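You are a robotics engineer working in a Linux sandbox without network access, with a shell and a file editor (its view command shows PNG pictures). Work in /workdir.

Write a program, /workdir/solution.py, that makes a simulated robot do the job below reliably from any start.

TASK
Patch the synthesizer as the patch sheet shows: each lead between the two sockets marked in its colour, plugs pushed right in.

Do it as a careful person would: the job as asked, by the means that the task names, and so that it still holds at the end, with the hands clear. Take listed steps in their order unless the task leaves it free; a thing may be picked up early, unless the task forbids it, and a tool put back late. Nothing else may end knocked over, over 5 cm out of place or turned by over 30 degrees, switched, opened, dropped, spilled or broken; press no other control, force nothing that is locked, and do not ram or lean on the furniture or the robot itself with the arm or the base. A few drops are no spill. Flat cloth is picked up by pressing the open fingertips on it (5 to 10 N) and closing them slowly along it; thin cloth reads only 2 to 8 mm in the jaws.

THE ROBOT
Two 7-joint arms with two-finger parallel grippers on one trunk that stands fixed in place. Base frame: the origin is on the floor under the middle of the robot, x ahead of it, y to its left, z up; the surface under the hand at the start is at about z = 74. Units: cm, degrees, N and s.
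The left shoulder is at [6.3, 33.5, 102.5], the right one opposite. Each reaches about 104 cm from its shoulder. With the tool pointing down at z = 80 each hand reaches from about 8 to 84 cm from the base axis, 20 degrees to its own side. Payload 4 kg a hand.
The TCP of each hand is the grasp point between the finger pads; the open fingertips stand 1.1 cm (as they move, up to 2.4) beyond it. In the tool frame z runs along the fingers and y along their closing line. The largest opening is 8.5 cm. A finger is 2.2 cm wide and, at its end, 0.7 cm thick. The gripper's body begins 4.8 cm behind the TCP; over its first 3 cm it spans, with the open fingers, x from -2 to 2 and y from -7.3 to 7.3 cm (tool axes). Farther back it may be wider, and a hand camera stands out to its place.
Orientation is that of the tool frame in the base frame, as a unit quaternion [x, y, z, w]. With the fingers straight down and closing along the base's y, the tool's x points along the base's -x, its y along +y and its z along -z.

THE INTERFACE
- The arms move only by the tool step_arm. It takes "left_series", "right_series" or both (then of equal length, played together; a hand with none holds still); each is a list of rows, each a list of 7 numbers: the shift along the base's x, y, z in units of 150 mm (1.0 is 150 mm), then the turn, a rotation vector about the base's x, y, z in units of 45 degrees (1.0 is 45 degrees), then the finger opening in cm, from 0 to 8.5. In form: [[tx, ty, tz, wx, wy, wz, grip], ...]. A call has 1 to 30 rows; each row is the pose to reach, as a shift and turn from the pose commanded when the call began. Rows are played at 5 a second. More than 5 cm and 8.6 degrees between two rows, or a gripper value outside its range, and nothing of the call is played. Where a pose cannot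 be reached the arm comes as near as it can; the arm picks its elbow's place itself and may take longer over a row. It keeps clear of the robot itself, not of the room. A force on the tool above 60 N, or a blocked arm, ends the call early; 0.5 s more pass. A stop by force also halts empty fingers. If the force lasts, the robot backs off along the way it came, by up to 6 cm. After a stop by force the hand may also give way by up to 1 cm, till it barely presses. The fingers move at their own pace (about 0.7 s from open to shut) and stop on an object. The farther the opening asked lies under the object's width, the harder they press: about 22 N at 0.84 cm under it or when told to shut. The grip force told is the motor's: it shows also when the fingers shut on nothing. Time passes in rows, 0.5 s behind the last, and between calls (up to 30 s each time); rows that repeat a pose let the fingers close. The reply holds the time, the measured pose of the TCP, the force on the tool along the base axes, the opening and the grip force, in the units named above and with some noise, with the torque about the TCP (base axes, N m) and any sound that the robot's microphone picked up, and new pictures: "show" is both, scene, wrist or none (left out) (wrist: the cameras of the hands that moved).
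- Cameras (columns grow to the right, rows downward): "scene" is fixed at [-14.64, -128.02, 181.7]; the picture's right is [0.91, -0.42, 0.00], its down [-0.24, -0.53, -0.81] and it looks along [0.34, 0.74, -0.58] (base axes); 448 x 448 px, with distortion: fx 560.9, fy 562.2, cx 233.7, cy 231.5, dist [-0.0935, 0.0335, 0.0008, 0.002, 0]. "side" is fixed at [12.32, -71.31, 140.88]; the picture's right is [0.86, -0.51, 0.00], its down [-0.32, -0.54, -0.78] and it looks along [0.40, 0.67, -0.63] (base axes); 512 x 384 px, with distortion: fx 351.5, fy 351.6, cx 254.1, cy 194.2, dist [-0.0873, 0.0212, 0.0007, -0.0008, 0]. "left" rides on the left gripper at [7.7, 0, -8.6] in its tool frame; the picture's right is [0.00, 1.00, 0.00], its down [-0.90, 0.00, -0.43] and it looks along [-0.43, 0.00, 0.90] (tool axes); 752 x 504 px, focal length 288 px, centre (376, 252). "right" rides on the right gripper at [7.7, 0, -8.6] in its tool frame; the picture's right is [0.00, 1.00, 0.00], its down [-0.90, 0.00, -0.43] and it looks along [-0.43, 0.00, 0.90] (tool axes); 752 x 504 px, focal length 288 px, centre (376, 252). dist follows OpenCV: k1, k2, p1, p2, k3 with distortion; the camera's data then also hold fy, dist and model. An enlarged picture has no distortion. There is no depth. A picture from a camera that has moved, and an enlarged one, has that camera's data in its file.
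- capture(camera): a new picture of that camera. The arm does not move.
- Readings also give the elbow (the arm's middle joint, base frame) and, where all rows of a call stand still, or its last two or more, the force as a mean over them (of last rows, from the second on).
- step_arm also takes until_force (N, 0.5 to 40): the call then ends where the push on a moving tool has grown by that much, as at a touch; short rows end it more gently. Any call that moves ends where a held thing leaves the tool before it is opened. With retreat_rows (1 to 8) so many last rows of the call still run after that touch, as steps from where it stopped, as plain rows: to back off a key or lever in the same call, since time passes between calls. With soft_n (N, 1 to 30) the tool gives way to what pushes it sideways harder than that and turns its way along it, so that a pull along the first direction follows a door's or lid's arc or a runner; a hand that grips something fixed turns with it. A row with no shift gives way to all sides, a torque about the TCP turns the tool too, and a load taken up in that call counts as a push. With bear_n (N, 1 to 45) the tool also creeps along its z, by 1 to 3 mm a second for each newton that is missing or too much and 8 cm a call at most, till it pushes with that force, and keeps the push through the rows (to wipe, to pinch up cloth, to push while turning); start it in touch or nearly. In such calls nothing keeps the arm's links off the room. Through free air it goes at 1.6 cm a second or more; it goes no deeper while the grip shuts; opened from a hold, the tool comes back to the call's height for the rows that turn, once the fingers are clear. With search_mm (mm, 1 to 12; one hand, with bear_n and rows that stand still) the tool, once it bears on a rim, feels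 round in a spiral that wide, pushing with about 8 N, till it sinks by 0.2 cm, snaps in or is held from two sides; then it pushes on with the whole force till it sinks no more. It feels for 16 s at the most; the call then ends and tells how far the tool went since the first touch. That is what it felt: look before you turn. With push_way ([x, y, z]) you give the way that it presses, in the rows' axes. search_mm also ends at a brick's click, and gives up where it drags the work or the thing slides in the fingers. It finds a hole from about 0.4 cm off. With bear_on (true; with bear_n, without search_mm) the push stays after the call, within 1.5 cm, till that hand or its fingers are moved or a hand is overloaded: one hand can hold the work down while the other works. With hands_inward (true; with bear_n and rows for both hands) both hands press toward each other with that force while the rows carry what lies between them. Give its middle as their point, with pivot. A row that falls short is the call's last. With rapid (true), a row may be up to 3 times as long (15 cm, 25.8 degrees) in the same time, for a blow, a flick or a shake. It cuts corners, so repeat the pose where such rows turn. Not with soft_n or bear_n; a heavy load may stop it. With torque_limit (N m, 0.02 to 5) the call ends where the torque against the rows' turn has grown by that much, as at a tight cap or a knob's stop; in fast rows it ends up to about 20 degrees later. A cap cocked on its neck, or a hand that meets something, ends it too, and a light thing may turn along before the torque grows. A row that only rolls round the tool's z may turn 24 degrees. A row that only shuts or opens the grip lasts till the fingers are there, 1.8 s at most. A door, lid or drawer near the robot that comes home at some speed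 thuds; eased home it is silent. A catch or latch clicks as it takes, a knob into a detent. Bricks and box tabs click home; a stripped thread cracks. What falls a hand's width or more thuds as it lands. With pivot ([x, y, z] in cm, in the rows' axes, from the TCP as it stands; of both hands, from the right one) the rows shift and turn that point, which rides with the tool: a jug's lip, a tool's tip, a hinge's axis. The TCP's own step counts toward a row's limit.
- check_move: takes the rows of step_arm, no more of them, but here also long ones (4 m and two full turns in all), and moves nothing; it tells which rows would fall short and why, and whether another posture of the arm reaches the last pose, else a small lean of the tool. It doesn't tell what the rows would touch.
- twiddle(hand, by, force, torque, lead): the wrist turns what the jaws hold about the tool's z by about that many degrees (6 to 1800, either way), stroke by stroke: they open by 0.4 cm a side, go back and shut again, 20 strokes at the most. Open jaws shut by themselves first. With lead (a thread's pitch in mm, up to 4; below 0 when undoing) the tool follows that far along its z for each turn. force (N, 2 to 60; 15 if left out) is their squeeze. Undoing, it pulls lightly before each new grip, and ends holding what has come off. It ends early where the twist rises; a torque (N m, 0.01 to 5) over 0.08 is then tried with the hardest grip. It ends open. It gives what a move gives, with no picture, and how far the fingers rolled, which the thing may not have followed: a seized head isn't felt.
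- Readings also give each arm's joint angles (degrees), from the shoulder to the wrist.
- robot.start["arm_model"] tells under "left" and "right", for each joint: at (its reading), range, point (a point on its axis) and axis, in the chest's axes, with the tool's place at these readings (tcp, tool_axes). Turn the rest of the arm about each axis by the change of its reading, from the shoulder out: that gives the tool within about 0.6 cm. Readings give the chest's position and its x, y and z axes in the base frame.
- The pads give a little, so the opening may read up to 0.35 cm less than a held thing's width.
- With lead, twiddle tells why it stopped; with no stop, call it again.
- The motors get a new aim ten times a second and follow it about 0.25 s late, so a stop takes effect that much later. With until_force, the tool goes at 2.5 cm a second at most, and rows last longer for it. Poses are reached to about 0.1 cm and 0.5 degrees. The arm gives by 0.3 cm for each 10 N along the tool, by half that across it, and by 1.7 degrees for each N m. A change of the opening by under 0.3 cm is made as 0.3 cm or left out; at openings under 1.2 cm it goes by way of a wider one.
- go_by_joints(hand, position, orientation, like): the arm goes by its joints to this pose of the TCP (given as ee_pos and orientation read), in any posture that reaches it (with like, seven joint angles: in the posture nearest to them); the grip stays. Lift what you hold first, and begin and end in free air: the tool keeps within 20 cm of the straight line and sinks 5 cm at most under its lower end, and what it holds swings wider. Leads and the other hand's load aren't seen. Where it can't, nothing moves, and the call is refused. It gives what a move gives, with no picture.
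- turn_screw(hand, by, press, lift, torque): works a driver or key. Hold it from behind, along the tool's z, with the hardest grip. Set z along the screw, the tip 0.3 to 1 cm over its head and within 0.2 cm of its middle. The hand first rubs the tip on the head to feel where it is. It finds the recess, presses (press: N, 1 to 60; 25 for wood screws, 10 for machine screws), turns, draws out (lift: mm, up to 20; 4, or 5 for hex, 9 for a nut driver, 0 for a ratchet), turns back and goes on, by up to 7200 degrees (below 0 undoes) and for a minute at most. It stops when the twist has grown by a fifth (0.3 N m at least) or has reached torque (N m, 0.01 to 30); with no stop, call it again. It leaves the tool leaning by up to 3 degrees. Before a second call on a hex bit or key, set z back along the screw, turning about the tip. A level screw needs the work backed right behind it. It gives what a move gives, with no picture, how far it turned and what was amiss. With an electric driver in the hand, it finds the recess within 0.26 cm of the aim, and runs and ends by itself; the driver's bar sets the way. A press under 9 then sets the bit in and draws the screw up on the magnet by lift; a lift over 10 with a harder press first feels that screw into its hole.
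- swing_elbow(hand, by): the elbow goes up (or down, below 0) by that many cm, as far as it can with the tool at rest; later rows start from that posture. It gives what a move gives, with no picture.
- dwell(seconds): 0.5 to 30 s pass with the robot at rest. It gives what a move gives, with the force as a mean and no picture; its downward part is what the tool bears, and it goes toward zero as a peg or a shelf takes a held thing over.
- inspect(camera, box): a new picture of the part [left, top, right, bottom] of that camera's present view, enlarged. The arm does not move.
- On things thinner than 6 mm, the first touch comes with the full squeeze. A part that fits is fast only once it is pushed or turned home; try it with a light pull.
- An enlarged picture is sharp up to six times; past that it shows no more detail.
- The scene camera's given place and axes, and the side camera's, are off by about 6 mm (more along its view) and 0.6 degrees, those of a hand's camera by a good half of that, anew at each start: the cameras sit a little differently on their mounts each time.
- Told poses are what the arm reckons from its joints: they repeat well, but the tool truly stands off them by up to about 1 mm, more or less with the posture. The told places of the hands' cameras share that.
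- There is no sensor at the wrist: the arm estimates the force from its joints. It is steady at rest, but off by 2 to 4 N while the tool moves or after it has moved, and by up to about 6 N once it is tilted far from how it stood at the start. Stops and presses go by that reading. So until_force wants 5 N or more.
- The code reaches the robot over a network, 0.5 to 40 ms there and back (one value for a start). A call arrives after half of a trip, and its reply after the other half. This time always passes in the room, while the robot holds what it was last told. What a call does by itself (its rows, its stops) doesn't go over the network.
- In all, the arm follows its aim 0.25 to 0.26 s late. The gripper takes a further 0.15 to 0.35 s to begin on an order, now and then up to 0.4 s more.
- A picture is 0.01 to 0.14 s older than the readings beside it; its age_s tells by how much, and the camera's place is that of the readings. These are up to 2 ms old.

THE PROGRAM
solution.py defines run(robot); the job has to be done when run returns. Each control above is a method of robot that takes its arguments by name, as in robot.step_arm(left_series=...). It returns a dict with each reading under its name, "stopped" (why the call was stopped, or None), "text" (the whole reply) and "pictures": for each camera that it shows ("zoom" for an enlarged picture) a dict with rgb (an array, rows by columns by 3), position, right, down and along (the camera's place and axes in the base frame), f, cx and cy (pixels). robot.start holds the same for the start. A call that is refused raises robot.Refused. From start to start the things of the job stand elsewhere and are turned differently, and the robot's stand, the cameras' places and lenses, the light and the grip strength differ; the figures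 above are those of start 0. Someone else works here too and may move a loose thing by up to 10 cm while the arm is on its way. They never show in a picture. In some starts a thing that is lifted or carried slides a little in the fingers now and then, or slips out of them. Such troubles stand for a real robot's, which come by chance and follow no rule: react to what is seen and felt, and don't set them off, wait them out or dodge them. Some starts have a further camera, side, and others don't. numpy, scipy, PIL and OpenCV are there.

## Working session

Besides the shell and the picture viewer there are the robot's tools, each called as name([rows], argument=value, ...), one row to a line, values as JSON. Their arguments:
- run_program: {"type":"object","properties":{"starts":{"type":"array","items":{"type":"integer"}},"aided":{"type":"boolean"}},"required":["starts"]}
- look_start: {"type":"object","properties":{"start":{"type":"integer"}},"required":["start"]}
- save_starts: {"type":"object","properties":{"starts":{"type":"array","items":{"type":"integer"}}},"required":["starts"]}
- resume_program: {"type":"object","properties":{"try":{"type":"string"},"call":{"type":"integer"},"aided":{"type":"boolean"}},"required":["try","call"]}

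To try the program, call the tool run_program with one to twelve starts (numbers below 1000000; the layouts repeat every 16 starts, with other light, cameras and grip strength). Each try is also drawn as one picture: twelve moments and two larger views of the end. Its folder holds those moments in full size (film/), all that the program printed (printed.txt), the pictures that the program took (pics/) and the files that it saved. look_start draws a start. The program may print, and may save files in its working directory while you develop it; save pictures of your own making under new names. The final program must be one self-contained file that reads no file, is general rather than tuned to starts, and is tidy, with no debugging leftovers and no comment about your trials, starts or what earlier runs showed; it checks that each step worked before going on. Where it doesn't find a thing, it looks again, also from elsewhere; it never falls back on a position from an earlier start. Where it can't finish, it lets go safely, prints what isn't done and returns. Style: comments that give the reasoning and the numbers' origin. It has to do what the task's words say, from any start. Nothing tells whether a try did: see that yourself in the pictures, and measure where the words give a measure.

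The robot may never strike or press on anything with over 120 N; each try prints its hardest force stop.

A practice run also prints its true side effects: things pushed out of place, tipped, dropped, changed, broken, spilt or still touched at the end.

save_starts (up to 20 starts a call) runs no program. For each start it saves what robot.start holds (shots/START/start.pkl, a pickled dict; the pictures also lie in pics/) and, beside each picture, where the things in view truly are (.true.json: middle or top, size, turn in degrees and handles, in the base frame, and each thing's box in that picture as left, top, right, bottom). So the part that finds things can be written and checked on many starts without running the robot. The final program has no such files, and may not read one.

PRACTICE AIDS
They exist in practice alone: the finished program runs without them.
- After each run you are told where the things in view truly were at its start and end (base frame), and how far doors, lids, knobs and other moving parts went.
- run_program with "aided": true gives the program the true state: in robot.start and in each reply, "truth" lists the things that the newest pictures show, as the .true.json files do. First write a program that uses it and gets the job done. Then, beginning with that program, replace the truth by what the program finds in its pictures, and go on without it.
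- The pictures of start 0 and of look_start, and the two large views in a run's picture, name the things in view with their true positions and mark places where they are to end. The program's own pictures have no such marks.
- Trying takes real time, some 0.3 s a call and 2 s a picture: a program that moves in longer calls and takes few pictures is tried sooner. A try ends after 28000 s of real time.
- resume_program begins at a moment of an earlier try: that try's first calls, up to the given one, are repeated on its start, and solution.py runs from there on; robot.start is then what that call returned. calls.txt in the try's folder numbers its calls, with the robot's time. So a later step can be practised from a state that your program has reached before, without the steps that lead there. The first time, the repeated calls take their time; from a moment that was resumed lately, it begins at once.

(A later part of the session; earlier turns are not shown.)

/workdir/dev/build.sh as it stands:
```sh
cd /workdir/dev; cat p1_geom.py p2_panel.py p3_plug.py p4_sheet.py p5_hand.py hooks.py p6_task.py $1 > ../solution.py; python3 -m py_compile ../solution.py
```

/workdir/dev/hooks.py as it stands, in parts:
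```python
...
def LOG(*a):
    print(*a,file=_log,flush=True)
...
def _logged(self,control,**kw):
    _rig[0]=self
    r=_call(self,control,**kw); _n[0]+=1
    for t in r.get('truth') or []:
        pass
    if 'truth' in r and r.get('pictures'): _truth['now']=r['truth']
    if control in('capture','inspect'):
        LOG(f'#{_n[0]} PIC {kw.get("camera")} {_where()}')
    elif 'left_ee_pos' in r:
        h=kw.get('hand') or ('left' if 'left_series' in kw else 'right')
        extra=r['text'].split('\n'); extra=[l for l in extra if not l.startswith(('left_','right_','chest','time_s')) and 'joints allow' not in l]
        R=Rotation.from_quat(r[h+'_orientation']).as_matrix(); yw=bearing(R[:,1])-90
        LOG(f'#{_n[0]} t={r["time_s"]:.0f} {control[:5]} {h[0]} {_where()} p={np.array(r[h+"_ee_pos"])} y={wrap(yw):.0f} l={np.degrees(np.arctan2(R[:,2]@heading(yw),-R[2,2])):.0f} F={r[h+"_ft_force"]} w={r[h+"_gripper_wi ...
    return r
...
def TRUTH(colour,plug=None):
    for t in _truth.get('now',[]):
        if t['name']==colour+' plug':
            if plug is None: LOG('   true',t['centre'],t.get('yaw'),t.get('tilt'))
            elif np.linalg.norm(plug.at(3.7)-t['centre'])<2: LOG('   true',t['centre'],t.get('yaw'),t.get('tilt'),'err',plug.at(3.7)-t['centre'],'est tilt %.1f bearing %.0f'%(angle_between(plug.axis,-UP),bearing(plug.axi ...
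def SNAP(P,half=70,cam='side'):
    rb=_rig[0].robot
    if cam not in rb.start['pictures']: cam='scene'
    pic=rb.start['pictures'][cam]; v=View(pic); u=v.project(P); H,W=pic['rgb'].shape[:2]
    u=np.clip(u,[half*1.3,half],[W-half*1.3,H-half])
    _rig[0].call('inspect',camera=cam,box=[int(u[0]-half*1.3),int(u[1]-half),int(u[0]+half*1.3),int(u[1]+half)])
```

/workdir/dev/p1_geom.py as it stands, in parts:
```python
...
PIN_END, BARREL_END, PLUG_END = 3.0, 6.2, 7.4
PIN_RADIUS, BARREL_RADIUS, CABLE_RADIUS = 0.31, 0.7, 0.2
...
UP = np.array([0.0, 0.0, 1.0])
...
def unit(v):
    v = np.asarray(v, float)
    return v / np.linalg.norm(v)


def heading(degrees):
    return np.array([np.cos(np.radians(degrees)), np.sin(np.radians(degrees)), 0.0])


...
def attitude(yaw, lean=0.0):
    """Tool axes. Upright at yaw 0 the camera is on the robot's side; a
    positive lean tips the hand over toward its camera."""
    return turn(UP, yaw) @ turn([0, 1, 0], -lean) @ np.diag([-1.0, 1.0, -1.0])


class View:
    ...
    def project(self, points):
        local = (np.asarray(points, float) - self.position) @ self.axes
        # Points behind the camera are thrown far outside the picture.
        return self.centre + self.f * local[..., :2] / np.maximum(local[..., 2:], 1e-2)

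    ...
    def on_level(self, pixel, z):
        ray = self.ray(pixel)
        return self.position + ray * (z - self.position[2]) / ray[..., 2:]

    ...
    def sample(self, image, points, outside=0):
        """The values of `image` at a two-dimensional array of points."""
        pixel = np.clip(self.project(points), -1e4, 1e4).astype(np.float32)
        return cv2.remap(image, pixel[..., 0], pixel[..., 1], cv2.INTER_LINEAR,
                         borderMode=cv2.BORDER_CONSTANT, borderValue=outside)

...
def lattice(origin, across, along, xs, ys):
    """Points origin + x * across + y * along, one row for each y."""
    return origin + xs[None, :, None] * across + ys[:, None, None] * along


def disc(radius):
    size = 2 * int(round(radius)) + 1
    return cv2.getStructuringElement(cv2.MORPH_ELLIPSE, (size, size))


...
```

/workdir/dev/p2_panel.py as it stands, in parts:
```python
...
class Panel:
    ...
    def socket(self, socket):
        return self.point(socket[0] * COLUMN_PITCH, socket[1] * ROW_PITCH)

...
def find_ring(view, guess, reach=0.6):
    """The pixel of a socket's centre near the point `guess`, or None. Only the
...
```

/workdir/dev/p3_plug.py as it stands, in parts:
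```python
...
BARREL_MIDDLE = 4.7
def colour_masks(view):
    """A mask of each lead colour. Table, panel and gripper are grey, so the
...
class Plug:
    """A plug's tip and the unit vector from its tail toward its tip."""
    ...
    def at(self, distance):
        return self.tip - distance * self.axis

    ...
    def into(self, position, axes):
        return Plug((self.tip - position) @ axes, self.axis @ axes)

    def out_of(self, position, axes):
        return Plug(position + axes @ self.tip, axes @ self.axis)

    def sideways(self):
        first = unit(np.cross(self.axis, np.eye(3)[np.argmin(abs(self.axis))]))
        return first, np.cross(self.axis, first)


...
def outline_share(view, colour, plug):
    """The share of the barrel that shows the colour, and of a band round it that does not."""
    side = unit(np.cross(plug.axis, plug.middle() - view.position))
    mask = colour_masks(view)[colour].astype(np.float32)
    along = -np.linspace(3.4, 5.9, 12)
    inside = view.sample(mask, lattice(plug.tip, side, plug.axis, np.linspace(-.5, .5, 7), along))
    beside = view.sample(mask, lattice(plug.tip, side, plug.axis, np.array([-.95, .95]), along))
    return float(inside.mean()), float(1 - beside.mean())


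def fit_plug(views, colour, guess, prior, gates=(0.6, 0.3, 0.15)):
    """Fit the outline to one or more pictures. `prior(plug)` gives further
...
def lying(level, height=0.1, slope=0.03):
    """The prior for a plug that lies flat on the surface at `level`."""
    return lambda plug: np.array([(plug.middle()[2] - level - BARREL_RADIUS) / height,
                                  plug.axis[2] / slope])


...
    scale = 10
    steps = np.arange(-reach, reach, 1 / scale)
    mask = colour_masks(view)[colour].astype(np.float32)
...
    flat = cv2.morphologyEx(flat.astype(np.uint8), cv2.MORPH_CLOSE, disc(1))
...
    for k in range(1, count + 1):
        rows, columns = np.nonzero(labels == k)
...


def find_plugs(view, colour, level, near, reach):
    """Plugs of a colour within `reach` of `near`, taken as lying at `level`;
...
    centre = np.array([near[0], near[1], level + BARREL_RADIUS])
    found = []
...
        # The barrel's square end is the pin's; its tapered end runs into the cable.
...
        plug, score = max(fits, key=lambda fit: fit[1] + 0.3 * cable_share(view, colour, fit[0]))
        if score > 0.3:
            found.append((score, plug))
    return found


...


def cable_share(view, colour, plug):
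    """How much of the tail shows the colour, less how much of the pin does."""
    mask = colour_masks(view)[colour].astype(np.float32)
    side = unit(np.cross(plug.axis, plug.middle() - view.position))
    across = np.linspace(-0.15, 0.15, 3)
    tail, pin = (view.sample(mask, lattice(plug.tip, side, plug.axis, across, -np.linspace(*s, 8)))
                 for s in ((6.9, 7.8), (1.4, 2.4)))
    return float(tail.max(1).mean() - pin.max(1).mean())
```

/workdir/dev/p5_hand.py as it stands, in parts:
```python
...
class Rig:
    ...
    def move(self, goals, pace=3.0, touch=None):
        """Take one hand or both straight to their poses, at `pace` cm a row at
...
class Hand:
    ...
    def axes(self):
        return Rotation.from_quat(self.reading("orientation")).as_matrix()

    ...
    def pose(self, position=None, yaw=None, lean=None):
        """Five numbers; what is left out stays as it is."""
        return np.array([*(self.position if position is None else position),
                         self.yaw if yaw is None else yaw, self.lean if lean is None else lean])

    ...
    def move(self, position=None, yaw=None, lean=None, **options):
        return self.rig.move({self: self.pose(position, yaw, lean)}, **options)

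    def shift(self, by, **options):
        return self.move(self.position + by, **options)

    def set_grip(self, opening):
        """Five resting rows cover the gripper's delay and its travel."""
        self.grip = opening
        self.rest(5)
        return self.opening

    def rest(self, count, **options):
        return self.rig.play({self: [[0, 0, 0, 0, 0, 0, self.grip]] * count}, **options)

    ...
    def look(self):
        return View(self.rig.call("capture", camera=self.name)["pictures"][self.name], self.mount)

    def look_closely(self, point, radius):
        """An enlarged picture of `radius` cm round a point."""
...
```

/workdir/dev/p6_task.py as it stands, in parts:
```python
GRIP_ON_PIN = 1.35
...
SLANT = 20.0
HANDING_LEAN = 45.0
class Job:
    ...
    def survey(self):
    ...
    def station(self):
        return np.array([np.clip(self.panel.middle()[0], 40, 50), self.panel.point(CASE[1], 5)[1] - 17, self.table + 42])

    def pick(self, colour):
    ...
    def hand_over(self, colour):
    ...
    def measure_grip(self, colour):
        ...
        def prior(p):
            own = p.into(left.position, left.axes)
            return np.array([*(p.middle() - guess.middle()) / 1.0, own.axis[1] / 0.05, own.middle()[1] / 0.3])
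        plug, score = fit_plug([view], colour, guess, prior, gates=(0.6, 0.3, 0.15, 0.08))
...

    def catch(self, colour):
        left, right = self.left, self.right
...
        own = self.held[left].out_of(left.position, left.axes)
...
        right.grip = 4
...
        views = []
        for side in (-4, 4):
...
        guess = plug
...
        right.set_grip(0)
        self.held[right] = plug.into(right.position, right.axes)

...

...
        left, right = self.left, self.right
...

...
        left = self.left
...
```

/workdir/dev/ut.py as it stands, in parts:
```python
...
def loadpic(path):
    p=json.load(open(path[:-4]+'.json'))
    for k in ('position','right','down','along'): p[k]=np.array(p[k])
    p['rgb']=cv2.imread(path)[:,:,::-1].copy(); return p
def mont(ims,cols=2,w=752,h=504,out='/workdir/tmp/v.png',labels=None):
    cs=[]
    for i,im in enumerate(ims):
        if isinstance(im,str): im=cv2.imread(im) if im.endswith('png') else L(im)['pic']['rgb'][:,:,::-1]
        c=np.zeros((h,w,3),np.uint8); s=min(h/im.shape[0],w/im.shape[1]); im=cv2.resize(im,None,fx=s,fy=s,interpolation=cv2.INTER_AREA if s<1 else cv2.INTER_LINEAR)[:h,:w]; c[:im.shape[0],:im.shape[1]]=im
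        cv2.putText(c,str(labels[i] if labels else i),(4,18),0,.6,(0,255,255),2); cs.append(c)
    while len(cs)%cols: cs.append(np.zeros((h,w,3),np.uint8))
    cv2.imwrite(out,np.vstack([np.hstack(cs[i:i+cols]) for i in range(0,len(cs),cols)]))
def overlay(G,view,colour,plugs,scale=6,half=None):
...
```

View /workdir/tmp/v.png

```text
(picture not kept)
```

```bash
cd /workdir/dev; python3 - <<'E'
s=open('p3_plug.py').read()
s=s.replace("    ends = view.project([plug.at(PIN_END), plug.at(PLUG_END)])\n","").replace("    along = np.arctan2(*(ends[1] - ends[0])[::-1])\n","")
s=s.replace('''does not."""
    first, second = plug.sideways()
''','''does not."""
''')
old=s[s.index("def find_plugs"):s.index("def cable_share")]
new='''def barrels(view, colour, centre, across, along, reach):
    """Where the colour is as thick as a barrel, taken as lying in the plane
    through `centre`; a rough plug for each place, pointing either way."""
    scale = 10
    steps = np.arange(-reach, reach, 1 / scale)
    mask = colour_masks(view)[colour].astype(np.float32)
    flat = view.sample(mask, lattice(centre, across, along, steps, steps)) > 0.5
    flat = cv2.morphologyEx(flat.astype(np.uint8), cv2.MORPH_CLOSE, disc(1))
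    labels, count = ndimage.label(cv2.distanceTransform(flat, cv2.DIST_L2, 5) > 0.45 * scale)
    for k in range(1, count + 1):
        rows, columns = np.nonzero(labels == k)
        if 0.15 < len(rows) / scale ** 2 < 9:
            core = np.outer(steps[columns], across) + np.outer(steps[rows], along)
            axis = np.linalg.svd(core - core.mean(0), full_matrices=False)[2][0]
            middle = centre + core.mean(0)
            yield [Plug(middle + BARREL_MIDDLE * way, way) for way in (axis, -axis)]


def find_plugs(view, colour, level, near, reach):
    """Plugs of a colour within `reach` of `near`, taken as lying at `level`;
    a list of (score, plug)."""
    centre = np.array([near[0], near[1], level + BARREL_RADIUS])
    found = []
    for guesses in barrels(view, colour, centre, heading(0), heading(90), reach):
        # The barrel's square end is the pin's; its tapered end runs into the cable.
        fits = [fit_plug([view], colour, guess, lying(level, 0.5, 0.1), gates=(0.5, 0.2))
                for guess in guesses]
        plug, score = max(fits, key=lambda fit: fit[1] + 0.3 * cable_share(view, colour, fit[0]))
        if score > 0.3:
            found.append((score, plug))
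    return found


def find_near(view, colour, guess, prior, reach):
    """The plug that stands about like `guess`, within `reach` of it, and its score."""
    side = unit(np.cross(guess.axis, guess.middle() - view.position))
    starts = [guess] + [Plug(pair[0].middle() + BARREL_MIDDLE * guess.axis, guess.axis)
                        for pair in barrels(view, colour, guess.middle(), side, guess.axis, reach)]
    return max((fit_plug([view], colour, start, prior) for start in starts), key=lambda fit: fit[1])


'''
s=s.replace(old,new)
open('p3_plug.py','w').write(s)

s=open('p6_task.py').read()
s=s.replace("GRIP_ON_BARREL = 4.9","GRIP_ON_BARREL = 5.3")
s=s[:s.index("    def catch(self")]+'''    def catch(self, colour):
        left, right = self.left, self.right
        left.move(self.station() + (0, 6, 3), 200, -20)
        own = self.held[left].out_of(left.position, left.axes)
        plug = Plug(own.at(PLUG_END) + 4 * heading(left.yaw) - 34.5 * UP, -UP)
        right.grip = 4
        right.move(plug.at(GRIP_ON_PIN) - 14 * heading(90) + 12 * UP, 90, 60)
        views = []
        for side in (-4, 4):
            right.move(plug.at(GRIP_ON_PIN) - 11 * heading(90) + (side, 0, 1), 90, 90)
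            views.append(right.look_closely(plug.middle(), 9))
        guess = plug
        plug, score = find_near(views[0], colour, guess, lambda p: np.array([*(p.tip - guess.tip) / 4, *p.axis[:2] / 0.2]), 8)
        LOG('  hanging', plug.tip - guess.tip, score); TRUTH(colour, plug)
        plug, score = fit_plug(views, colour, plug, lambda p: p.axis[:2] / 0.2, gates=(1.0, 0.5, 0.25, 0.12))
        LOG('  hanging', plug.tip - guess.tip, score); TRUTH(colour, plug)
        place = plug.at(GRIP_ON_PIN) - 1.5 * heading(90)
        right.grip = 3
        right.move(place - 4 * heading(90), 90, 90)
        right.move(place, pace=1)
        right.set_grip(0)
        self.held[right] = plug.into(right.position, right.axes)

    def upright(self, tip, yaw):
        own = self.held[self.left]
        lean = np.degrees(np.arctan2(own.axis[0], own.axis[2]))
        return self.left.pose(tip - attitude(yaw, lean) @ own.tip, yaw, lean)

    def carry(self, socket):
        left, right = self.left, self.right
        target = self.panel.socket(socket)
        yaw = 180 + self.panel.yaw
        beside = 15 * self.panel.right - 5 * self.panel.back
        here = left.position * (1, 1, 0) + (self.panel.origin[2] + 22) * UP
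        self.rig.move({left: self.upright(here, yaw), right: right.pose(here + beside + 2 * UP, 90, HANDING_LEAN)})
        self.rig.move({left: self.upright(target + 22 * UP, yaw), right: right.pose(target + beside + 24 * UP)})
        self.rig.move({left: self.upright(target + 3 * UP, yaw), right: right.pose(target + beside + 13 * UP)})

    def insert(self, colour, socket):
        left = self.left
        target = self.panel.socket(socket)
        self.measure_grip(colour)
        left.move(*np.split(self.upright(target + 2.5 * UP, left.yaw), [3])[:1], lean=self.upright(target, left.yaw)[4])
        view = left.look_closely(target + 2 * UP, 5)
        pixel = find_ring(view, target, 0.9)
        seen = target if pixel is None else view.on_level(pixel, target[2])
        LOG('  ring', pixel, seen - target)
        SNAP(target + 8 * UP, 70)
        left.move(self.upright(seen + 0.6 * UP, left.yaw)[:3], pace=1)
        left.look_closely(target + 1 * UP, 3)
        left.shift(-2 * UP, pace=0.2, touch=5)
        LOG('  tip', self.held[left].out_of(left.position, left.axes).tip - seen)
        left.look_closely(target + 1 * UP, 3); TRUTH(colour)
        left.rest(3, bear_n=25, search_mm=5, push_way=[0, 0, -1])
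        LOG('  tip', self.held[left].out_of(left.position, left.axes).tip - seen)
        left.look_closely(target + 1 * UP, 3); TRUTH(colour)
        left.set_grip(2.4)
        left.look_closely(target + 1 * UP, 3); TRUTH(colour)
        left.shift(-5 * left.axes[:, 2])
        del self.held[left]
        left.shift(-12 * left.axes[:, 2])
        SNAP(target + 8 * UP, 70)


def run(robot):
    job = Job(robot)
    job.survey()
    for colour in ("yellow",):
        first, second = job.patch[colour]
        job.pick(colour)
        job.right.move(job.station(), 90, 0)
        job.right.move(job.station(), 90, HANDING_LEAN)
        job.hand_over(colour)
        job.catch(colour)
        job.carry(first)
        job.insert(colour, first)
        job.left.shift(10 * UP)
        job.hand_over(colour)
        job.right.move(job.right.position + (0, -20, 5))
        job.rig.move({job.left: job.upright(job.panel.socket(second) + 10 * UP, job.panel.yaw + 135)})
        job.rig.move({job.left: job.upright(job.panel.socket(second) + 3 * UP, job.panel.yaw + 135)})
        job.insert(colour, second)
'''
open('p6_task.py','w').write(s)
s=open('hooks.py').read()
s=s.replace('''q={np.round(r[h+"_joint angles"]).astype(int).tolist()} el={np.round(r[h+"_elbow"]).astype(int).tolist()}''','''q={" ".join("%.0f"%a for a in r[h+"_joint angles"])}''')
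open('hooks.py','w').write(s)
E
sh build.sh
cat > zz.py <<'E'
import sys
from ut import *
run=sorted(glob.glob('/workdir/runs/%s*'%sys.argv[1]))[-1]
f=sorted(glob.glob(run+'/pics/*.png'))
sel=sys.argv[2]
if ':' in sel:
    a,b=[int(x) if x else None for x in sel.split(':')]; f=f[a:b]
else: f=[x for x in f if int(os.path.basename(x).split('_')[0]) in [int(k) for k in sel.split(',')]]
cols=int(sys.argv[3]) if len(sys.argv)>3 else 4; w=int(sys.argv[4]) if len(sys.argv)>4 else 340
mont(f,cols,w,int(w*.77),labels=[os.path.basename(x)[:-4] for x in f])
E
```

```text
(no output)
```

run_program(starts=[0], aided=true)

```text
start 0: the program crashed; ended at 147 s after 79 calls; force stops 0; side effects: yellow lead b is still touched; picture: runs/008_start0/film.png
truly, at the start (base frame, cm): red patch lead middle [54.5, -33.8, 74.4]; red plug middle [43.3, -35.6, 74.7], turned -92.0 degrees; red plug middle [43.5, -31.7, 74.7], turned 88.0 degrees; yellow patch lead middle [48.7, -15.0, 74.3]; yellow plug middle [37.6, -17.0, 74.7], turned -90.0 degrees; yellow plug middle [37.6, -13.0, 74.7], turned 90.0 degrees; green patch lead middle [45.9, -7.5, 74.3]; green plug middle [34.8, -9.7, 74.7], turned -89.0 degrees; green plug middle [34.7, -5.8, 74.7], turned 92.0 degrees; blue patch lead middle [52.6, -40.5, 74.3]; blue plug middle [41.6, -42.9, 74.7], turned -86.0 degrees; blue plug middle [41.4, -39.0, 74.7], turned 94.0 degrees; purple patch lead middle [55.0, -20.9, 74.3]; purple plug middle [44.4, -24.6, 74.7], turned -81.0 degrees; purple plug middle [43.7, -20.7, 74.7], turned 99.0 degrees; synthesizer amp knob middle [46.8, 5.2, 80.0], turned to 135.0 degrees (shut 0.0, open 270.0)
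truly, at the end (base frame, cm): red patch lead middle [54.5, -33.8, 74.4]; red plug middle [43.3, -35.6, 74.7], turned -92.0 degrees; red plug middle [43.5, -31.7, 74.7], turned 88.0 degrees; yellow patch lead middle [35.3, 29.4, 91.8]; yellow plug middle [42.7, 28.6, 82.0], turned 144.0 degrees; yellow plug middle [33.4, 17.8, 93.0], turned 15.0 degrees; green patch lead middle [45.9, -7.5, 74.3]; green plug middle [34.8, -9.7, 74.7], turned -89.0 degrees; green plug middle [34.7, -5.8, 74.7], turned 92.0 degrees; blue patch lead middle [52.6, -40.5, 74.3]; blue plug middle [41.6, -42.9, 74.7], turned -86.0 degrees; blue plug middle [41.4, -39.0, 74.7], turned 94.0 degrees; purple patch lead middle [55.0, -20.9, 74.3]; purple plug middle [44.4, -24.6, 74.7], turned -81.0 degrees; purple plug middle [43.7, -20.7, 74.7], turned 99.0 degrees; synthesizer envelope knob middle [48.3, 10.3, 80.0], turned to 135.0 degrees (shut 0.0, open 270.0)
truly, parts that move: synthesizer amp knob turns from 0 (shut) to 270 (open) degrees: 135 at the start, 135 to 135 on the way, 135 at the end; synthesizer tone knob turns from 0 (shut) to 270 (open) degrees: 135 at the start, 135 to 135 on the way, 135 at the end; synthesizer filter knob turns from 0 (shut) to 270 (open) degrees: 135 at the start, 135 to 135 on the way, 135 at the end; synthesizer envelope knob turns from 0 (shut) to 270 (open) degrees: 135 at the start, 135 to 135 on the way, 135 at the end; synthesizer clock knob turns from 0 (shut) to 270 (open) degrees: 135 at the start, 135 to 135 on the way, 135 at the end; synthesizer wobble knob turns from 0 (shut) to 270 (open) degrees: 135 at the start, 135 to 135 on the way, 135 at the end
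Traceback (most recent call last):
  File "solution.py", line 969, in run
    job.left.shift(10 * UP)
    ~~~~~~~~~~~~~~^^^^^^^^^
  File "solution.py", line 693, in shift
    return self.move(self.position + by, **options)
           ~~~~~~~~~^^^^^^^^^^^^^^^^^^^^^^^^^^^^^^^
  File "solution.py", line 690, in move
    return self.rig.move({self: self.pose(position, yaw, lean)}, **options)
           ~~~~~~~~~~~~~^^^^^^^^^^^^^^^^^^^^^^^^^^^^^^^^^^^^^^^^^^^^^^^^^^^
  File "solution.py", line 632, in move
    raise Trouble(f"the {hand.name} hand fell short of {(start + way).round(1)}")
<run_path>.Trouble: the left hand fell short of [ 52.   25.8 109.2 163.   30.4]
```

```bash
cd /workdir/runs/008_start0; tail -n +58 log.txt | cut -c1-330; cd /workdir/dev; python3 zz.py 008 -8: 4 340
```

```text
  handing [-0.09 -0.68 -0.27] 1.9537389668235625 0.9376218323586745
   true [46.0, -10.8, 116.2] 86.0 45 err [-0.1   0.05 -0.52] est tilt 46.0 bearing -90
#45 t=97 step_ l hand_over p=[ 45.85  -7.73 120.58] y=90 l=-26 F=[0.1, 2.2, -2.6] w=3.99 q=34 25 -1 50 -21 89 53 
#46 t=99 step_ l hand_over p=[ 45.97  -9.06 117.78] y=90 l=-26 F=[-0.1, 3.2, -3.3] w=3.99 q=35 26 -1 55 -20 84 54 
#47 t=101 step_ l hand_over>set_grip>rest p=[ 45.97  -9.09 117.85] y=90 l=-26 F=[-0.2, 3.9, -2.7] w=1.39 q=35 25 -1 56 -20 84 54 
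#48 t=103 step_ r hand_over>set_grip>rest p=[ 45.99 -13.61 116.12] y=90 l=45 F=[0.5, -0.3, -2.1] w=2.48 q=20 13 30 88 -51 91 -75 
#49 t=104 step_ r hand_over>shift p=[ 45.91 -17.85 120.34] y=90 l=45 F=[-0.1, 1.0, -2.9] w=2.48 q=15 13 32 81 -50 100 -76 
#50 PIC left hand_over>measure_grip>look_closely
  grip [1.66 0.1  6.03] [0.27 0.   0.96] 0.8367768595041323
   true [46.0, -10.8, 116.2] 86.0 45 err [-0.11 -0.   -0.29] est tilt 42.0 bearing -90
#51 t=107 step_ l catch p=[ 46.    -8.29 118.52] y=149 l=-23 F=[0.7, 3.5, -2.9] w=1.39 q=59 21 16 60 -0 78 -14 
#52 t=110 step_ l catch p=[ 45.9   -7.58 119.04] y=-160 l=-20 F=[0.1, 2.3, -1.2] w=1.39 q=65 35 27 35 3 103 -62 
#53 t=113 step_ r catch p=[ 41.61 -23.23  98.81] y=90 l=60 F=[1.7, -0.7, -2.8] w=3.99 q=-3 32 32 115 -59 94 -25 
#54 t=115 step_ r catch p=[ 37.46 -20.31  87.81] y=90 l=90 F=[2.4, -2.7, -3.5] w=3.99 q=-20 67 14 118 -64 99 10 
#55 PIC right catch>look_closely
#56 t=116 step_ r catch p=[ 45.59 -20.19  87.77] y=90 l=90 F=[1.8, -1.8, -3.3] w=3.99 q=-19 67 8 104 -68 100 -5 
#57 PIC right catch>look_closely
  hanging [-0.17  1.01  0.03] 0.9020172910662824
   true [41.2, -9.3, 88.8] 19.0 2 err [0.01 0.81 0.38] est tilt 4.4 bearing 62
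  hanging [-0.3   0.47 -0.17] 0.9149560117302052
   true [41.2, -9.3, 88.8] 19.0 2 err [-0.09  0.39  0.18] est tilt 2.7 bearing 55
#58 t=118 step_ r catch p=[ 41.09 -14.32  86.68] y=90 l=90 F=[2.4, -2.1, -3.8] w=3.0 q=-16 68 5 116 -72 93 5 
#59 t=120 step_ r catch p=[ 41.16 -10.27  86.63] y=90 l=90 F=[2.5, -1.0, -3.3] w=3.0 q=-12 69 2 117 -78 91 6 
#60 t=122 step_ r catch>set_grip>rest p=[ 41.14 -10.27  86.63] y=90 l=90 F=[2.8, -1.3, -3.4] w=0.59 q=-12 69 2 117 -78 91 6 
#61 t=125 step_ l carry p=[ 45.85  -7.37 108.29] y=167 l=12 F=[-1.7, 0.2, -1.0] w=1.39 q=40 50 -10 23 0 117 -33 left hand out of reach, approached as far as the arm can: row 10 (row 10: joint 6 at its end (1 is at the shoulder); short by 0.6 cm and 4.0 degrees)
#62 t=129 step_ l carry p=[ 42.59  28.65 107.48] y=164 l=15 F=[0.3, 0.8, -2.1] w=1.39 q=4 20 -6 79 4 96 6 
#63 t=132 step_ l carry p=[42.52 28.58 88.38] y=163 l=16 F=[-0.1, 1.3, -0.5] w=1.39 q=5 31 -6 100 6 65 4 
#64 PIC left insert>measure_grip>look_closely
  grip [2.14 0.12 6.36] [0.48 0.01 0.88] 0.8181818181818182
   true [42.6, 28.6, 86.0] 160.0 3 err [-0.58  0.05 -0.71] est tilt 12.4 bearing -20
#65 t=133 step_ l insert p=[43.64 28.27 88.27] y=163 l=28 F=[0.2, 2.2, -0.9] w=1.39 q=7 41 -5 86 6 81 3 
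#66 PIC left insert>look_closely
  ring [380.73 179.25] [0.06 0.14 0.  ]
#67 PIC side insert>SNAP
#68 t=134 step_ l insert p=[43.76 28.47 86.35] y=163 l=28 F=[1.3, -0.8, -1.9] w=1.39 q=7 42 -5 87 6 79 3 
#69 PIC left insert>look_closely
#70 t=137 step_ l insert>shift p=[43.7  28.44 85.14] y=163 l=28 F=[0.9, -0.5, -1.4] w=1.39 q=7 44 -5 88 6 77 3 stopped in row 12 (left hand): the force on the tool changed by as much as was asked; the commanded pose now lies on the row's line, as far along as the tool got
  tip [ 0.   -0.02 -0.63]
#71 PIC left insert>look_closely
   true [43.3, 28.6, 82.8] 160.0 9
   true [33.4, 17.8, 93.0] 15.0 42
#72 t=141 step_ l insert>rest p=[43.71 28.36 84.51] y=163 l=30 F=[-0.3, -0.8, -2.3] w=1.39 q=7 46 -5 86 6 79 3 the left tool went since the first touch: [0.03, -0.08, -0.6] | stopped in row 3 (left hand): it sank and bears again, or is held from two sides; the commanded pose is now the measured one
  tip [-0.23 -0.06 -1.22]
#73 PIC left insert>look_closely
   true [43.2, 28.5, 82.2] 159.0 12
   true [33.4, 17.8, 93.0] 15.0 42
#74 t=143 step_ l insert>set_grip>rest p=[43.71 28.36 84.5 ] y=163 l=30 F=[0.5, -0.9, -2.2] w=2.38 q=7 46 -5 86 6 79 3 
#75 PIC left insert>look_closely
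   true [42.7, 28.6, 82.0] 144.0 1
   true [33.4, 17.8, 93.0] 15.0 42
#76 t=144 step_ l insert>shift p=[46.18 27.6  88.83] y=163 l=30 F=[-0.2, 1.2, 0.0] w=2.38 q=8 45 -4 78 6 88 3 
#77 t=146 step_ l insert>shift p=[51.97 25.84 99.19] y=163 l=30 F=[2.4, 1.5, -1.5] w=2.38 q=9 48 -4 52 5 111 5 
#78 PIC side insert>SNAP
#79 t=147 step_ l shift p=[ 51.92  25.85 103.19] y=163 l=30 F=[0.0, 0.9, -1.6] w=2.38 q=13 46 6 46 0 117 9 left hand out of reach, approached as far as the arm can: row 3 (row 3: joint 6 at its end (1 is at the shoulder); short by 0.9 cm and 0.0 degrees)
```

View /workdir/tmp/v.png

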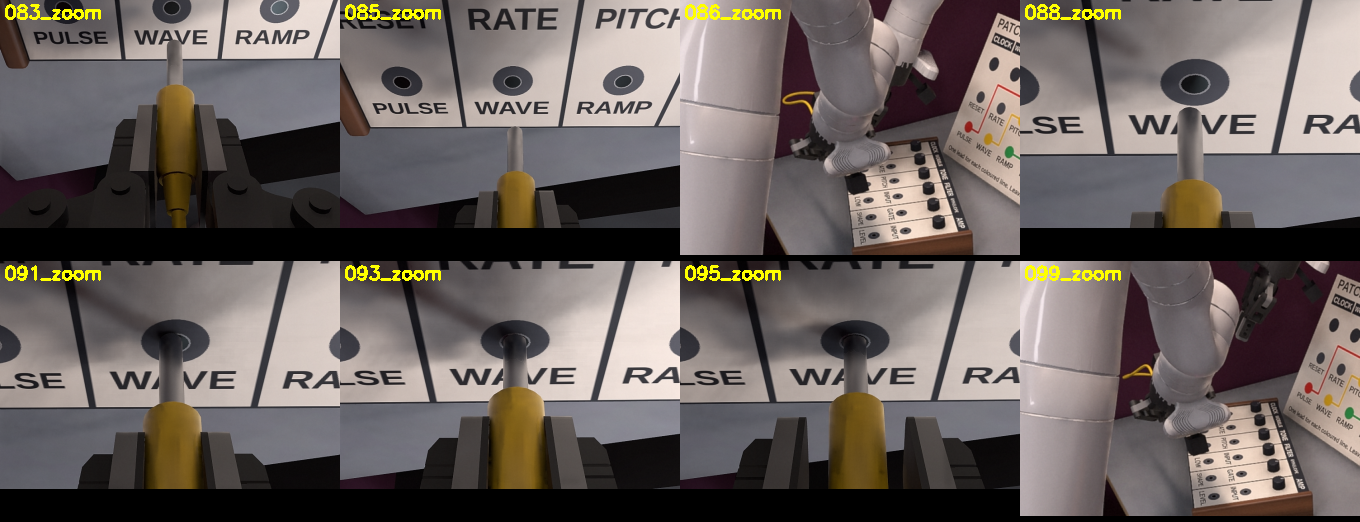

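```bash
cd /workdir/dev; ls ../runs/008_start0/pics/*zoom.png | xargs -n1 basename | tr '\n' ' '; cat > t5.py <<'E'
from ut import *
G={}; exec(''.join(open(f).read() for f in('p1_geom.py','p2_panel.py','p3_plug.py')),G)
R='../runs/008_start0/'
import re
log=open(R+'log.txt').read()
m={h:np.array(eval(x)) for h,x in re.findall(r'mount (\w+) (\[.*?\])',log)}
print(m)
def plug(c,axis): 
    a=G['unit'](axis); return G['Plug'](np.array(c)+3.7*a,a)
ims=[]
for n,h,c,ax in [('065','left',[46,-10.8,116.2],[0,-1,-1]),('083','left',[42.6,28.6,86.0],[.05,-.017,-1]),('072','right',[41.2,-9.3,88.8],[.03,0.01,-1])]:
    v=G['View'](loadpic(R+'pics/%s_zoom.png'%n),m[h]); p=plug(c,ax)
    q,s=G['fit_plug']([v],'yellow',p,lambda x:np.zeros(1),gates=(.6,.3,.15,.08))
    print(q.at(3.7)-c,G['angle_between'](q.axis,p.axis),s)
    ims.append(overlay(G,v,'yellow',[p,q]))
mont(ims,3,450,450)
E
python3 t5.py
```

```text
040_zoom.png 043_zoom.png 058_zoom.png 065_zoom.png 072_zoom.png 074_zoom.png 083_zoom.png 085_zoom.png 086_zoom.png 088_zoom.png 091_zoom.png 093_zoom.png 095_zoom.png 099_zoom.png {'left': array([-0.23,  0.07,  0.08, -0.  ,  0.  ,  0.  ]), 'right': array([ 0.4 , -0.24,  1.  ,  0.  ,  0.01, -0.  ])}
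[-0.11 -0.   -0.27] 3.1020779797127678 0.8295454545454546
[-0.7   0.1  -0.83] 12.505104140127449 0.765033407572383
[0.31 2.   0.83] 25.54089573817878 0.7793296089385475
```

View /workdir/tmp/v.png

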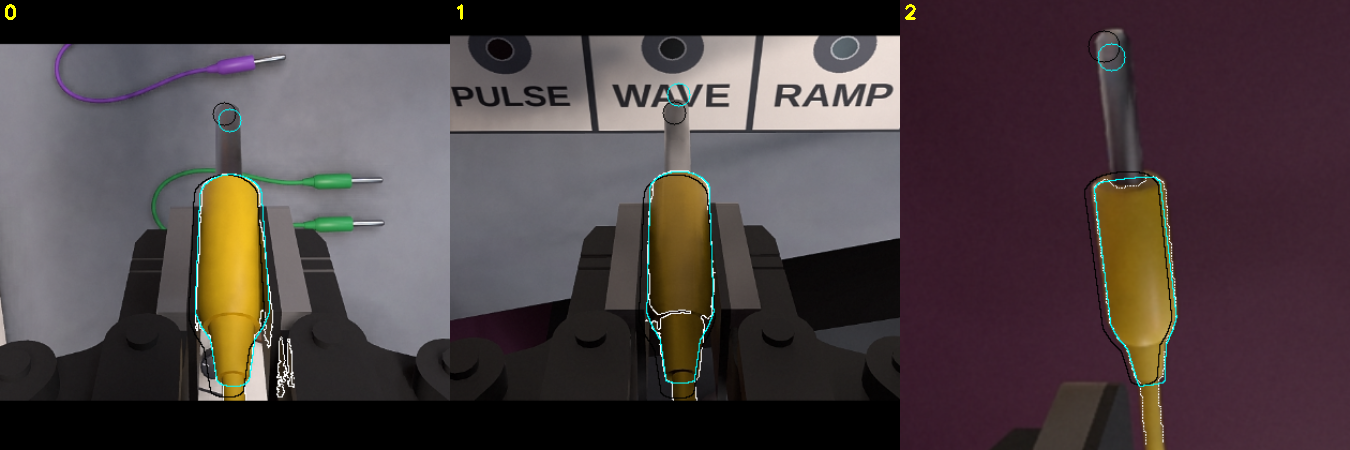

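```bash
cd /workdir/dev; python3 - <<'E'
s=open('p6_task.py').read()
s=s.replace("own.axis[1] / 0.05, own.middle()[1] / 0.3])","own.axis[1] / 0.05, own.middle()[1] / 0.3, *(p.axis - guess.axis) / 0.002])")
s=s[:s.index("    def upright(self")]+'''    def upright(self, tip, yaw):
        own = self.held[self.left]
        lean = np.degrees(np.arctan2(own.axis[0], own.axis[2]))
        return self.left.pose(tip - attitude(yaw, lean) @ own.tip, yaw, lean)

    def carry(self, socket):
        left, right = self.left, self.right
        target = self.panel.socket(socket)
        yaw = 180 + self.panel.yaw
        beside = 15 * self.panel.right - 5 * self.panel.back
        here = left.position * (1, 1, 0) + (self.panel.origin[2] + 27) * UP
        self.rig.move({left: left.pose(here, yaw, 0), right: right.pose(here + beside - 4 * UP, 90, HANDING_LEAN)})
        self.rig.move({left: left.pose(target + 27 * UP), right: right.pose(target + beside + 23 * UP)})
        self.rig.move({left: self.upright(target + 3 * UP, yaw), right: right.pose(target + beside + 13 * UP)})

    def insert(self, colour, socket):
        left = self.left
        target = self.panel.socket(socket)
        self.measure_grip(colour)
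        view = left.look_closely(target + 2 * UP, 5)
        pixel = find_ring(view, target, 0.9)
        seen = target if pixel is None else view.on_level(pixel, target[2])
        LOG('  ring', pixel, seen - target)
        left.move(self.upright(seen + 0.8 * UP, left.yaw)[:3], pace=1)
        left.look_closely(target + 2 * UP, 4)
        for force in (5, 8, 12, 18, 25):
            left.move(self.upright(seen - 3.6 * UP, left.yaw)[:3], pace=0.2, touch=force)
            left.rest(3)
            LOG('  tip', self.held[left].out_of(left.position, left.axes).tip - seen)
            left.look_closely(target + 2 * UP, 4); TRUTH(colour)
        left.set_grip(2.4)
        left.look_closely(target + 2 * UP, 4); TRUTH(colour)
        left.shift(-5 * left.axes[:, 2])
        del self.held[left]
        left.move(left.position - 8 * left.axes[:, 2] + 6 * UP, lean=0)


def run(robot):
    job = Job(robot)
    job.survey()
    for colour in ("yellow",):
        first, second = job.patch[colour]
        job.pick(colour)
        job.right.move(job.station(), 90, 0)
        job.right.move(job.station(), 90, HANDING_LEAN)
        job.hand_over(colour)
        job.catch(colour)
        job.carry(first)
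        job.insert(colour, first)
        job.hand_over(colour)
        job.right.move(job.right.position + (0, -20, 5))
        job.rig.move({job.left: job.upright(job.panel.socket(second) + 10 * UP, job.panel.yaw + 135)})
        job.rig.move({job.left: job.upright(job.panel.socket(second) + 3 * UP, job.panel.yaw + 135)})
        job.insert(colour, second)
        job.left.shift(8 * UP)
        job.left.look(); TRUTH(colour)
        job.left.shift((0,20,5))
        SNAP(job.panel.socket(second) + 6 * UP, 70)
'''
open('p6_task.py','w').write(s)
E
sh build.sh
```

```text
(no output)
```

run_program(starts=[0], aided=true)

```text
start 0: the program crashed; ended at 194 s after 114 calls; force stops 0; side effects: yellow lead b is still touched; picture: runs/009_start0/film.png
truly, at the start (base frame, cm): red patch lead middle [54.5, -33.8, 74.4]; red plug middle [43.3, -35.6, 74.7], turned -92.0 degrees; red plug middle [43.5, -31.7, 74.7], turned 88.0 degrees; yellow patch lead middle [48.7, -15.0, 74.3]; yellow plug middle [37.6, -17.0, 74.7], turned -90.0 degrees; yellow plug middle [37.6, -13.0, 74.7], turned 90.0 degrees; green patch lead middle [45.9, -7.5, 74.3]; green plug middle [34.8, -9.7, 74.7], turned -89.0 degrees; green plug middle [34.7, -5.8, 74.7], turned 92.0 degrees; blue patch lead middle [52.6, -40.5, 74.3]; blue plug middle [41.6, -42.9, 74.7], turned -86.0 degrees; blue plug middle [41.4, -39.0, 74.7], turned 94.0 degrees; purple patch lead middle [55.0, -20.9, 74.3]; purple plug middle [44.4, -24.6, 74.7], turned -81.0 degrees; purple plug middle [43.7, -20.7, 74.7], turned 99.0 degrees; synthesizer amp knob middle [46.8, 5.2, 80.0], turned to 135.0 degrees (shut 0.0, open 270.0)
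truly, at the end (base frame, cm): red patch lead middle [54.5, -33.8, 74.4]; red plug middle [43.3, -35.6, 74.7], turned -92.0 degrees; red plug middle [43.5, -31.7, 74.7], turned 88.0 degrees; yellow patch lead middle [39.7, 25.8, 88.7]; yellow plug middle [42.9, 28.7, 82.0], turned 154.0 degrees; yellow plug middle [46.5, 21.5, 82.9], turned 53.0 degrees; green patch lead middle [45.9, -7.5, 74.3]; green plug middle [34.8, -9.7, 74.7], turned -89.0 degrees; green plug middle [34.7, -5.8, 74.7], turned 92.0 degrees; blue patch lead middle [52.6, -40.5, 74.3]; blue plug middle [41.6, -42.9, 74.7], turned -86.0 degrees; blue plug middle [41.4, -39.0, 74.7], turned 94.0 degrees; purple patch lead middle [55.0, -20.9, 74.3]; purple plug middle [44.4, -24.6, 74.7], turned -81.0 degrees; purple plug middle [43.7, -20.7, 74.7], turned 99.0 degrees; synthesizer tone knob middle [51.4, 20.4, 80.0], turned to 135.0 degrees (shut 0.0, open 270.0)
truly, parts that move: synthesizer amp knob turns from 0 (shut) to 270 (open) degrees: 135 at the start, 135 to 135 on the way, 135 at the end; synthesizer tone knob turns from 0 (shut) to 270 (open) degrees: 135 at the start, 135 to 135 on the way, 135 at the end; synthesizer filter knob turns from 0 (shut) to 270 (open) degrees: 135 at the start, 135 to 135 on the way, 135 at the end; synthesizer envelope knob turns from 0 (shut) to 270 (open) degrees: 135 at the start, 135 to 135 on the way, 135 at the end; synthesizer clock knob turns from 0 (shut) to 270 (open) degrees: 135 at the start, 135 to 135 on the way, 135 at the end; synthesizer wobble knob turns from 0 (shut) to 270 (open) degrees: 135 at the start, 135 to 135 on the way, 135 at the end
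Traceback (most recent call last):
  File "solution.py", line 969, in run
    job.insert(colour, second)
    ~~~~~~~~~~^^^^^^^^^^^^^^^^
  File "solution.py", line 942, in insert
    left.move(self.upright(seen - 3.6 * UP, left.yaw)[:3], pace=0.2, touch=force)
    ~~~~~~~~~^^^^^^^^^^^^^^^^^^^^^^^^^^^^^^^^^^^^^^^^^^^^^^^^^^^^^^^^^^^^^^^^^^^^
  File "solution.py", line 690, in move
    return self.rig.move({self: self.pose(position, yaw, lean)}, **options)
           ~~~~~~~~~~~~~^^^^^^^^^^^^^^^^^^^^^^^^^^^^^^^^^^^^^^^^^^^^^^^^^^^
  File "solution.py", line 632, in move
    raise Trouble(f"the {hand.name} hand fell short of {(start + way).round(1)}")
<run_path>.Trouble: the left hand fell short of [ 46.4  21.5  82.5 118.5  19.8]
```

```bash
cd /workdir/runs/009_start0; sed -n '/insert>measure_grip/,$p' log.txt | grep -v PIC | sed 's/ q=[-0-9 ]*//; s/the force on the tool changed.*//; s/step_ //' | cut -c1-200; cd /workdir/dev; python3 zz.py 009 -20: 5 270
```

```text
  grip [1.65 0.01 6.33] [ 0.34 -0.01  0.94] 0.7880496054114995
   true [42.8, 28.5, 86.2] 157.0 0 err [-0.45  0.07 -0.53] est tilt 0.3 bearing 39
  ring [381.82 187.23] [0.03 0.12 0.  ]
#66 t=133 l insert p=[43.14 28.44 86.58] y=163 l=20 F=[0.2, 0.7, -0.7] w=1.39
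#68 t=136 l insert p=[43.1  28.44 85.18] y=163 l=20 F=[1.6, 1.2, 0.0] w=1.39stopped in row 15 (left hand): 
#69 t=137 l insert>rest p=[43.1  28.44 85.18] y=163 l=20 F=[1.5, 1.2, -0.3] w=1.39
  tip [-0.01 -0.02 -0.51]
   true [43.0, 28.5, 82.9] 157.0 1
   true [33.4, 17.8, 92.9] 16.0 43
#71 t=139 l insert p=[43.12 28.45 85.18] y=163 l=20 F=[0.8, 1.6, 0.2] w=1.39stopped in row 6 (left hand): 
#72 t=140 l insert>rest p=[43.12 28.44 85.18] y=163 l=20 F=[1.0, 1.4, -0.1] w=1.39
  tip [-0.03 -0.07 -0.51]
   true [43.0, 28.5, 82.9] 157.0 1
   true [33.4, 17.7, 92.9] 16.0 43
#74 t=142 l insert p=[43.13 28.49 85.18] y=163 l=20 F=[0.4, 1.6, 0.4] w=1.39stopped in row 8 (left hand): 
#75 t=143 l insert>rest p=[43.14 28.47 85.18] y=163 l=20 F=[0.8, 1.6, 0.1] w=1.39
  tip [-0.02 -0.07 -0.51]
   true [43.0, 28.5, 82.9] 157.0 1
   true [33.4, 17.8, 92.9] 17.0 43
#77 t=146 l insert p=[43.15 28.46 85.18] y=163 l=20 F=[1.1, 1.6, 0.2] w=1.39stopped in row 10 (left hand): 
#78 t=147 l insert>rest p=[43.15 28.47 85.18] y=163 l=20 F=[1.3, 1.6, -0.1] w=1.39
  tip [ 0.01 -0.01 -0.51]
   true [43.1, 28.5, 82.9] 157.0 1
   true [33.4, 17.8, 92.9] 17.0 43
#80 t=150 l insert p=[43.13 28.48 85.16] y=163 l=20 F=[0.6, 1.5, 0.1] w=1.39stopped in row 11 (left hand): 
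#81 t=151 l insert>rest p=[43.05 28.51 85.18] y=163 l=20 F=[1.0, 1.6, -0.5] w=1.39
  tip [-0.09  0.03 -0.51]
   true [43.0, 28.5, 82.9] 157.0 1
   true [33.4, 17.8, 92.9] 17.0 43
#83 t=153 l insert>set_grip>rest p=[43.05 28.5  85.18] y=163 l=20 F=[1.1, 1.7, -0.3] w=2.38
   true [42.7, 28.7, 82.0] 143.0 1
   true [33.4, 17.8, 92.9] 17.0 43
#85 t=154 l insert>shift p=[44.8  28.08 89.86] y=163 l=20 F=[0.7, 0.4, -1.5] w=2.38
#86 t=156 l insert p=[ 47.39  27.21 103.33] y=163 l=-0 F=[-0.1, 0.8, -1.2] w=2.38
#87 t=160 l hand_over p=[ 33.29  23.45 103.33] y=90 l=-24 F=[0.7, 3.0, -1.9] w=3.96
  handing [-0.08 -0.38 -0.19] 1.4297989676635998 0.9607843137254902
   true [33.4, 17.8, 92.9] 17.0 43 err [-0.05  0.   -0.28] est tilt 43.3 bearing -90
#89 t=161 l hand_over p=[33.29 20.55 97.57] y=90 l=-23 F=[1.0, 1.8, -0.7] w=3.96
#90 t=163 l hand_over p=[33.39 19.36 94.91] y=90 l=-23 F=[0.1, 1.6, -3.2] w=3.96
#91 t=165 l hand_over>set_grip>rest p=[33.39 19.38 94.91] y=90 l=-23 F=[0.5, 1.7, -3.2] w=1.39
#92 t=167 r hand_over>set_grip>rest p=[33.38 15.57 92.19] y=90 l=45 F=[0.2, -1.1, -2.8] w=2.48
#93 t=168 r hand_over>shift p=[33.43 11.31 96.49] y=90 l=45 F=[0.3, 0.3, -2.1] w=2.48
  grip [1.83 0.11 6.29] [0.34 0.   0.94] 0.8869374313940724
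   true [33.4, 17.7, 92.9] 17.0 43 err [-0.13  0.04 -0.36] est tilt 43.3 bearing -90
#95 t=172 r  p=[ 33.39  -8.69 101.5 ] y=90 l=45 F=[1.2, -0.7, -1.6] w=2.48
#96 t=174 l  p=[46.22 21.76 95.71] y=118 l=20 F=[1.4, 2.3, 0.2] w=1.39
#97 t=176 l  p=[46.21 21.8  88.72] y=119 l=20 F=[1.1, 1.9, 0.4] w=1.39
  grip [1.69 0.12 6.71] [0.34 0.   0.94] 0.8098933074684772
   true [46.1, 22.0, 86.1] 50.0 1 err [-0.36  0.36 -0.56] est tilt 0.5 bearing -163
  ring [383.25 188.68] [ 0.03 -0.02  0.  ]
#100 t=177 l insert p=[46.36 21.46 86.82] y=118 l=20 F=[1.5, 1.6, 1.2] w=1.39
#102 t=180 l insert p=[46.42 21.5  85.48] y=118 l=20 F=[1.5, 1.8, 0.1] w=1.39stopped in row 16 (left hand): 
#103 t=182 l insert>rest p=[46.43 21.5  85.48] y=119 l=20 F=[1.3, 1.8, -0.1] w=1.39
  tip [-0.   -0.04 -0.57]
   true [42.9, 28.7, 82.0] 154.0 5
   true [46.3, 21.7, 82.9] 50.0 1
#105 t=184 l insert p=[46.41 21.54 85.48] y=119 l=20 F=[1.5, 1.4, 0.5] w=1.39stopped in row 7 (left hand): 
#106 t=185 l insert>rest p=[46.42 21.53 85.48] y=118 l=20 F=[1.7, 1.4, 0.4] w=1.39
  tip [ 0.07  0.03 -0.58]
   true [42.9, 28.7, 82.0] 154.0 5
   true [46.4, 21.7, 82.9] 50.0 0
#108 t=187 l insert p=[46.42 21.51 85.48] y=118 l=20 F=[1.6, 1.7, 1.2] w=1.39stopped in row 8 (left hand): 
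#109 t=188 l insert>rest p=[46.42 21.52 85.48] y=118 l=20 F=[1.9, 1.8, 0.7] w=1.39
  tip [ 0.07  0.02 -0.58]
   true [42.9, 28.7, 82.0] 154.0 5
   true [46.4, 21.7, 82.9] 50.0 0
#111 t=190 l insert p=[46.38 21.54 85.48] y=119 l=20 F=[1.5, 1.7, 1.2] w=1.39stopped in row 10 (left hand): 
#112 t=191 l insert>rest p=[46.38 21.54 85.48] y=118 l=20 F=[1.4, 1.5, 1.2] w=1.39
  tip [-0.02 -0.02 -0.58]
   true [42.9, 28.7, 82.0] 154.0 5
   true [46.3, 21.7, 82.9] 50.0 1
#114 t=194 l insert p=[46.6  21.27 84.97] y=118 l=20 F=[-0.8, -3.5, 24.3] w=1.39
```

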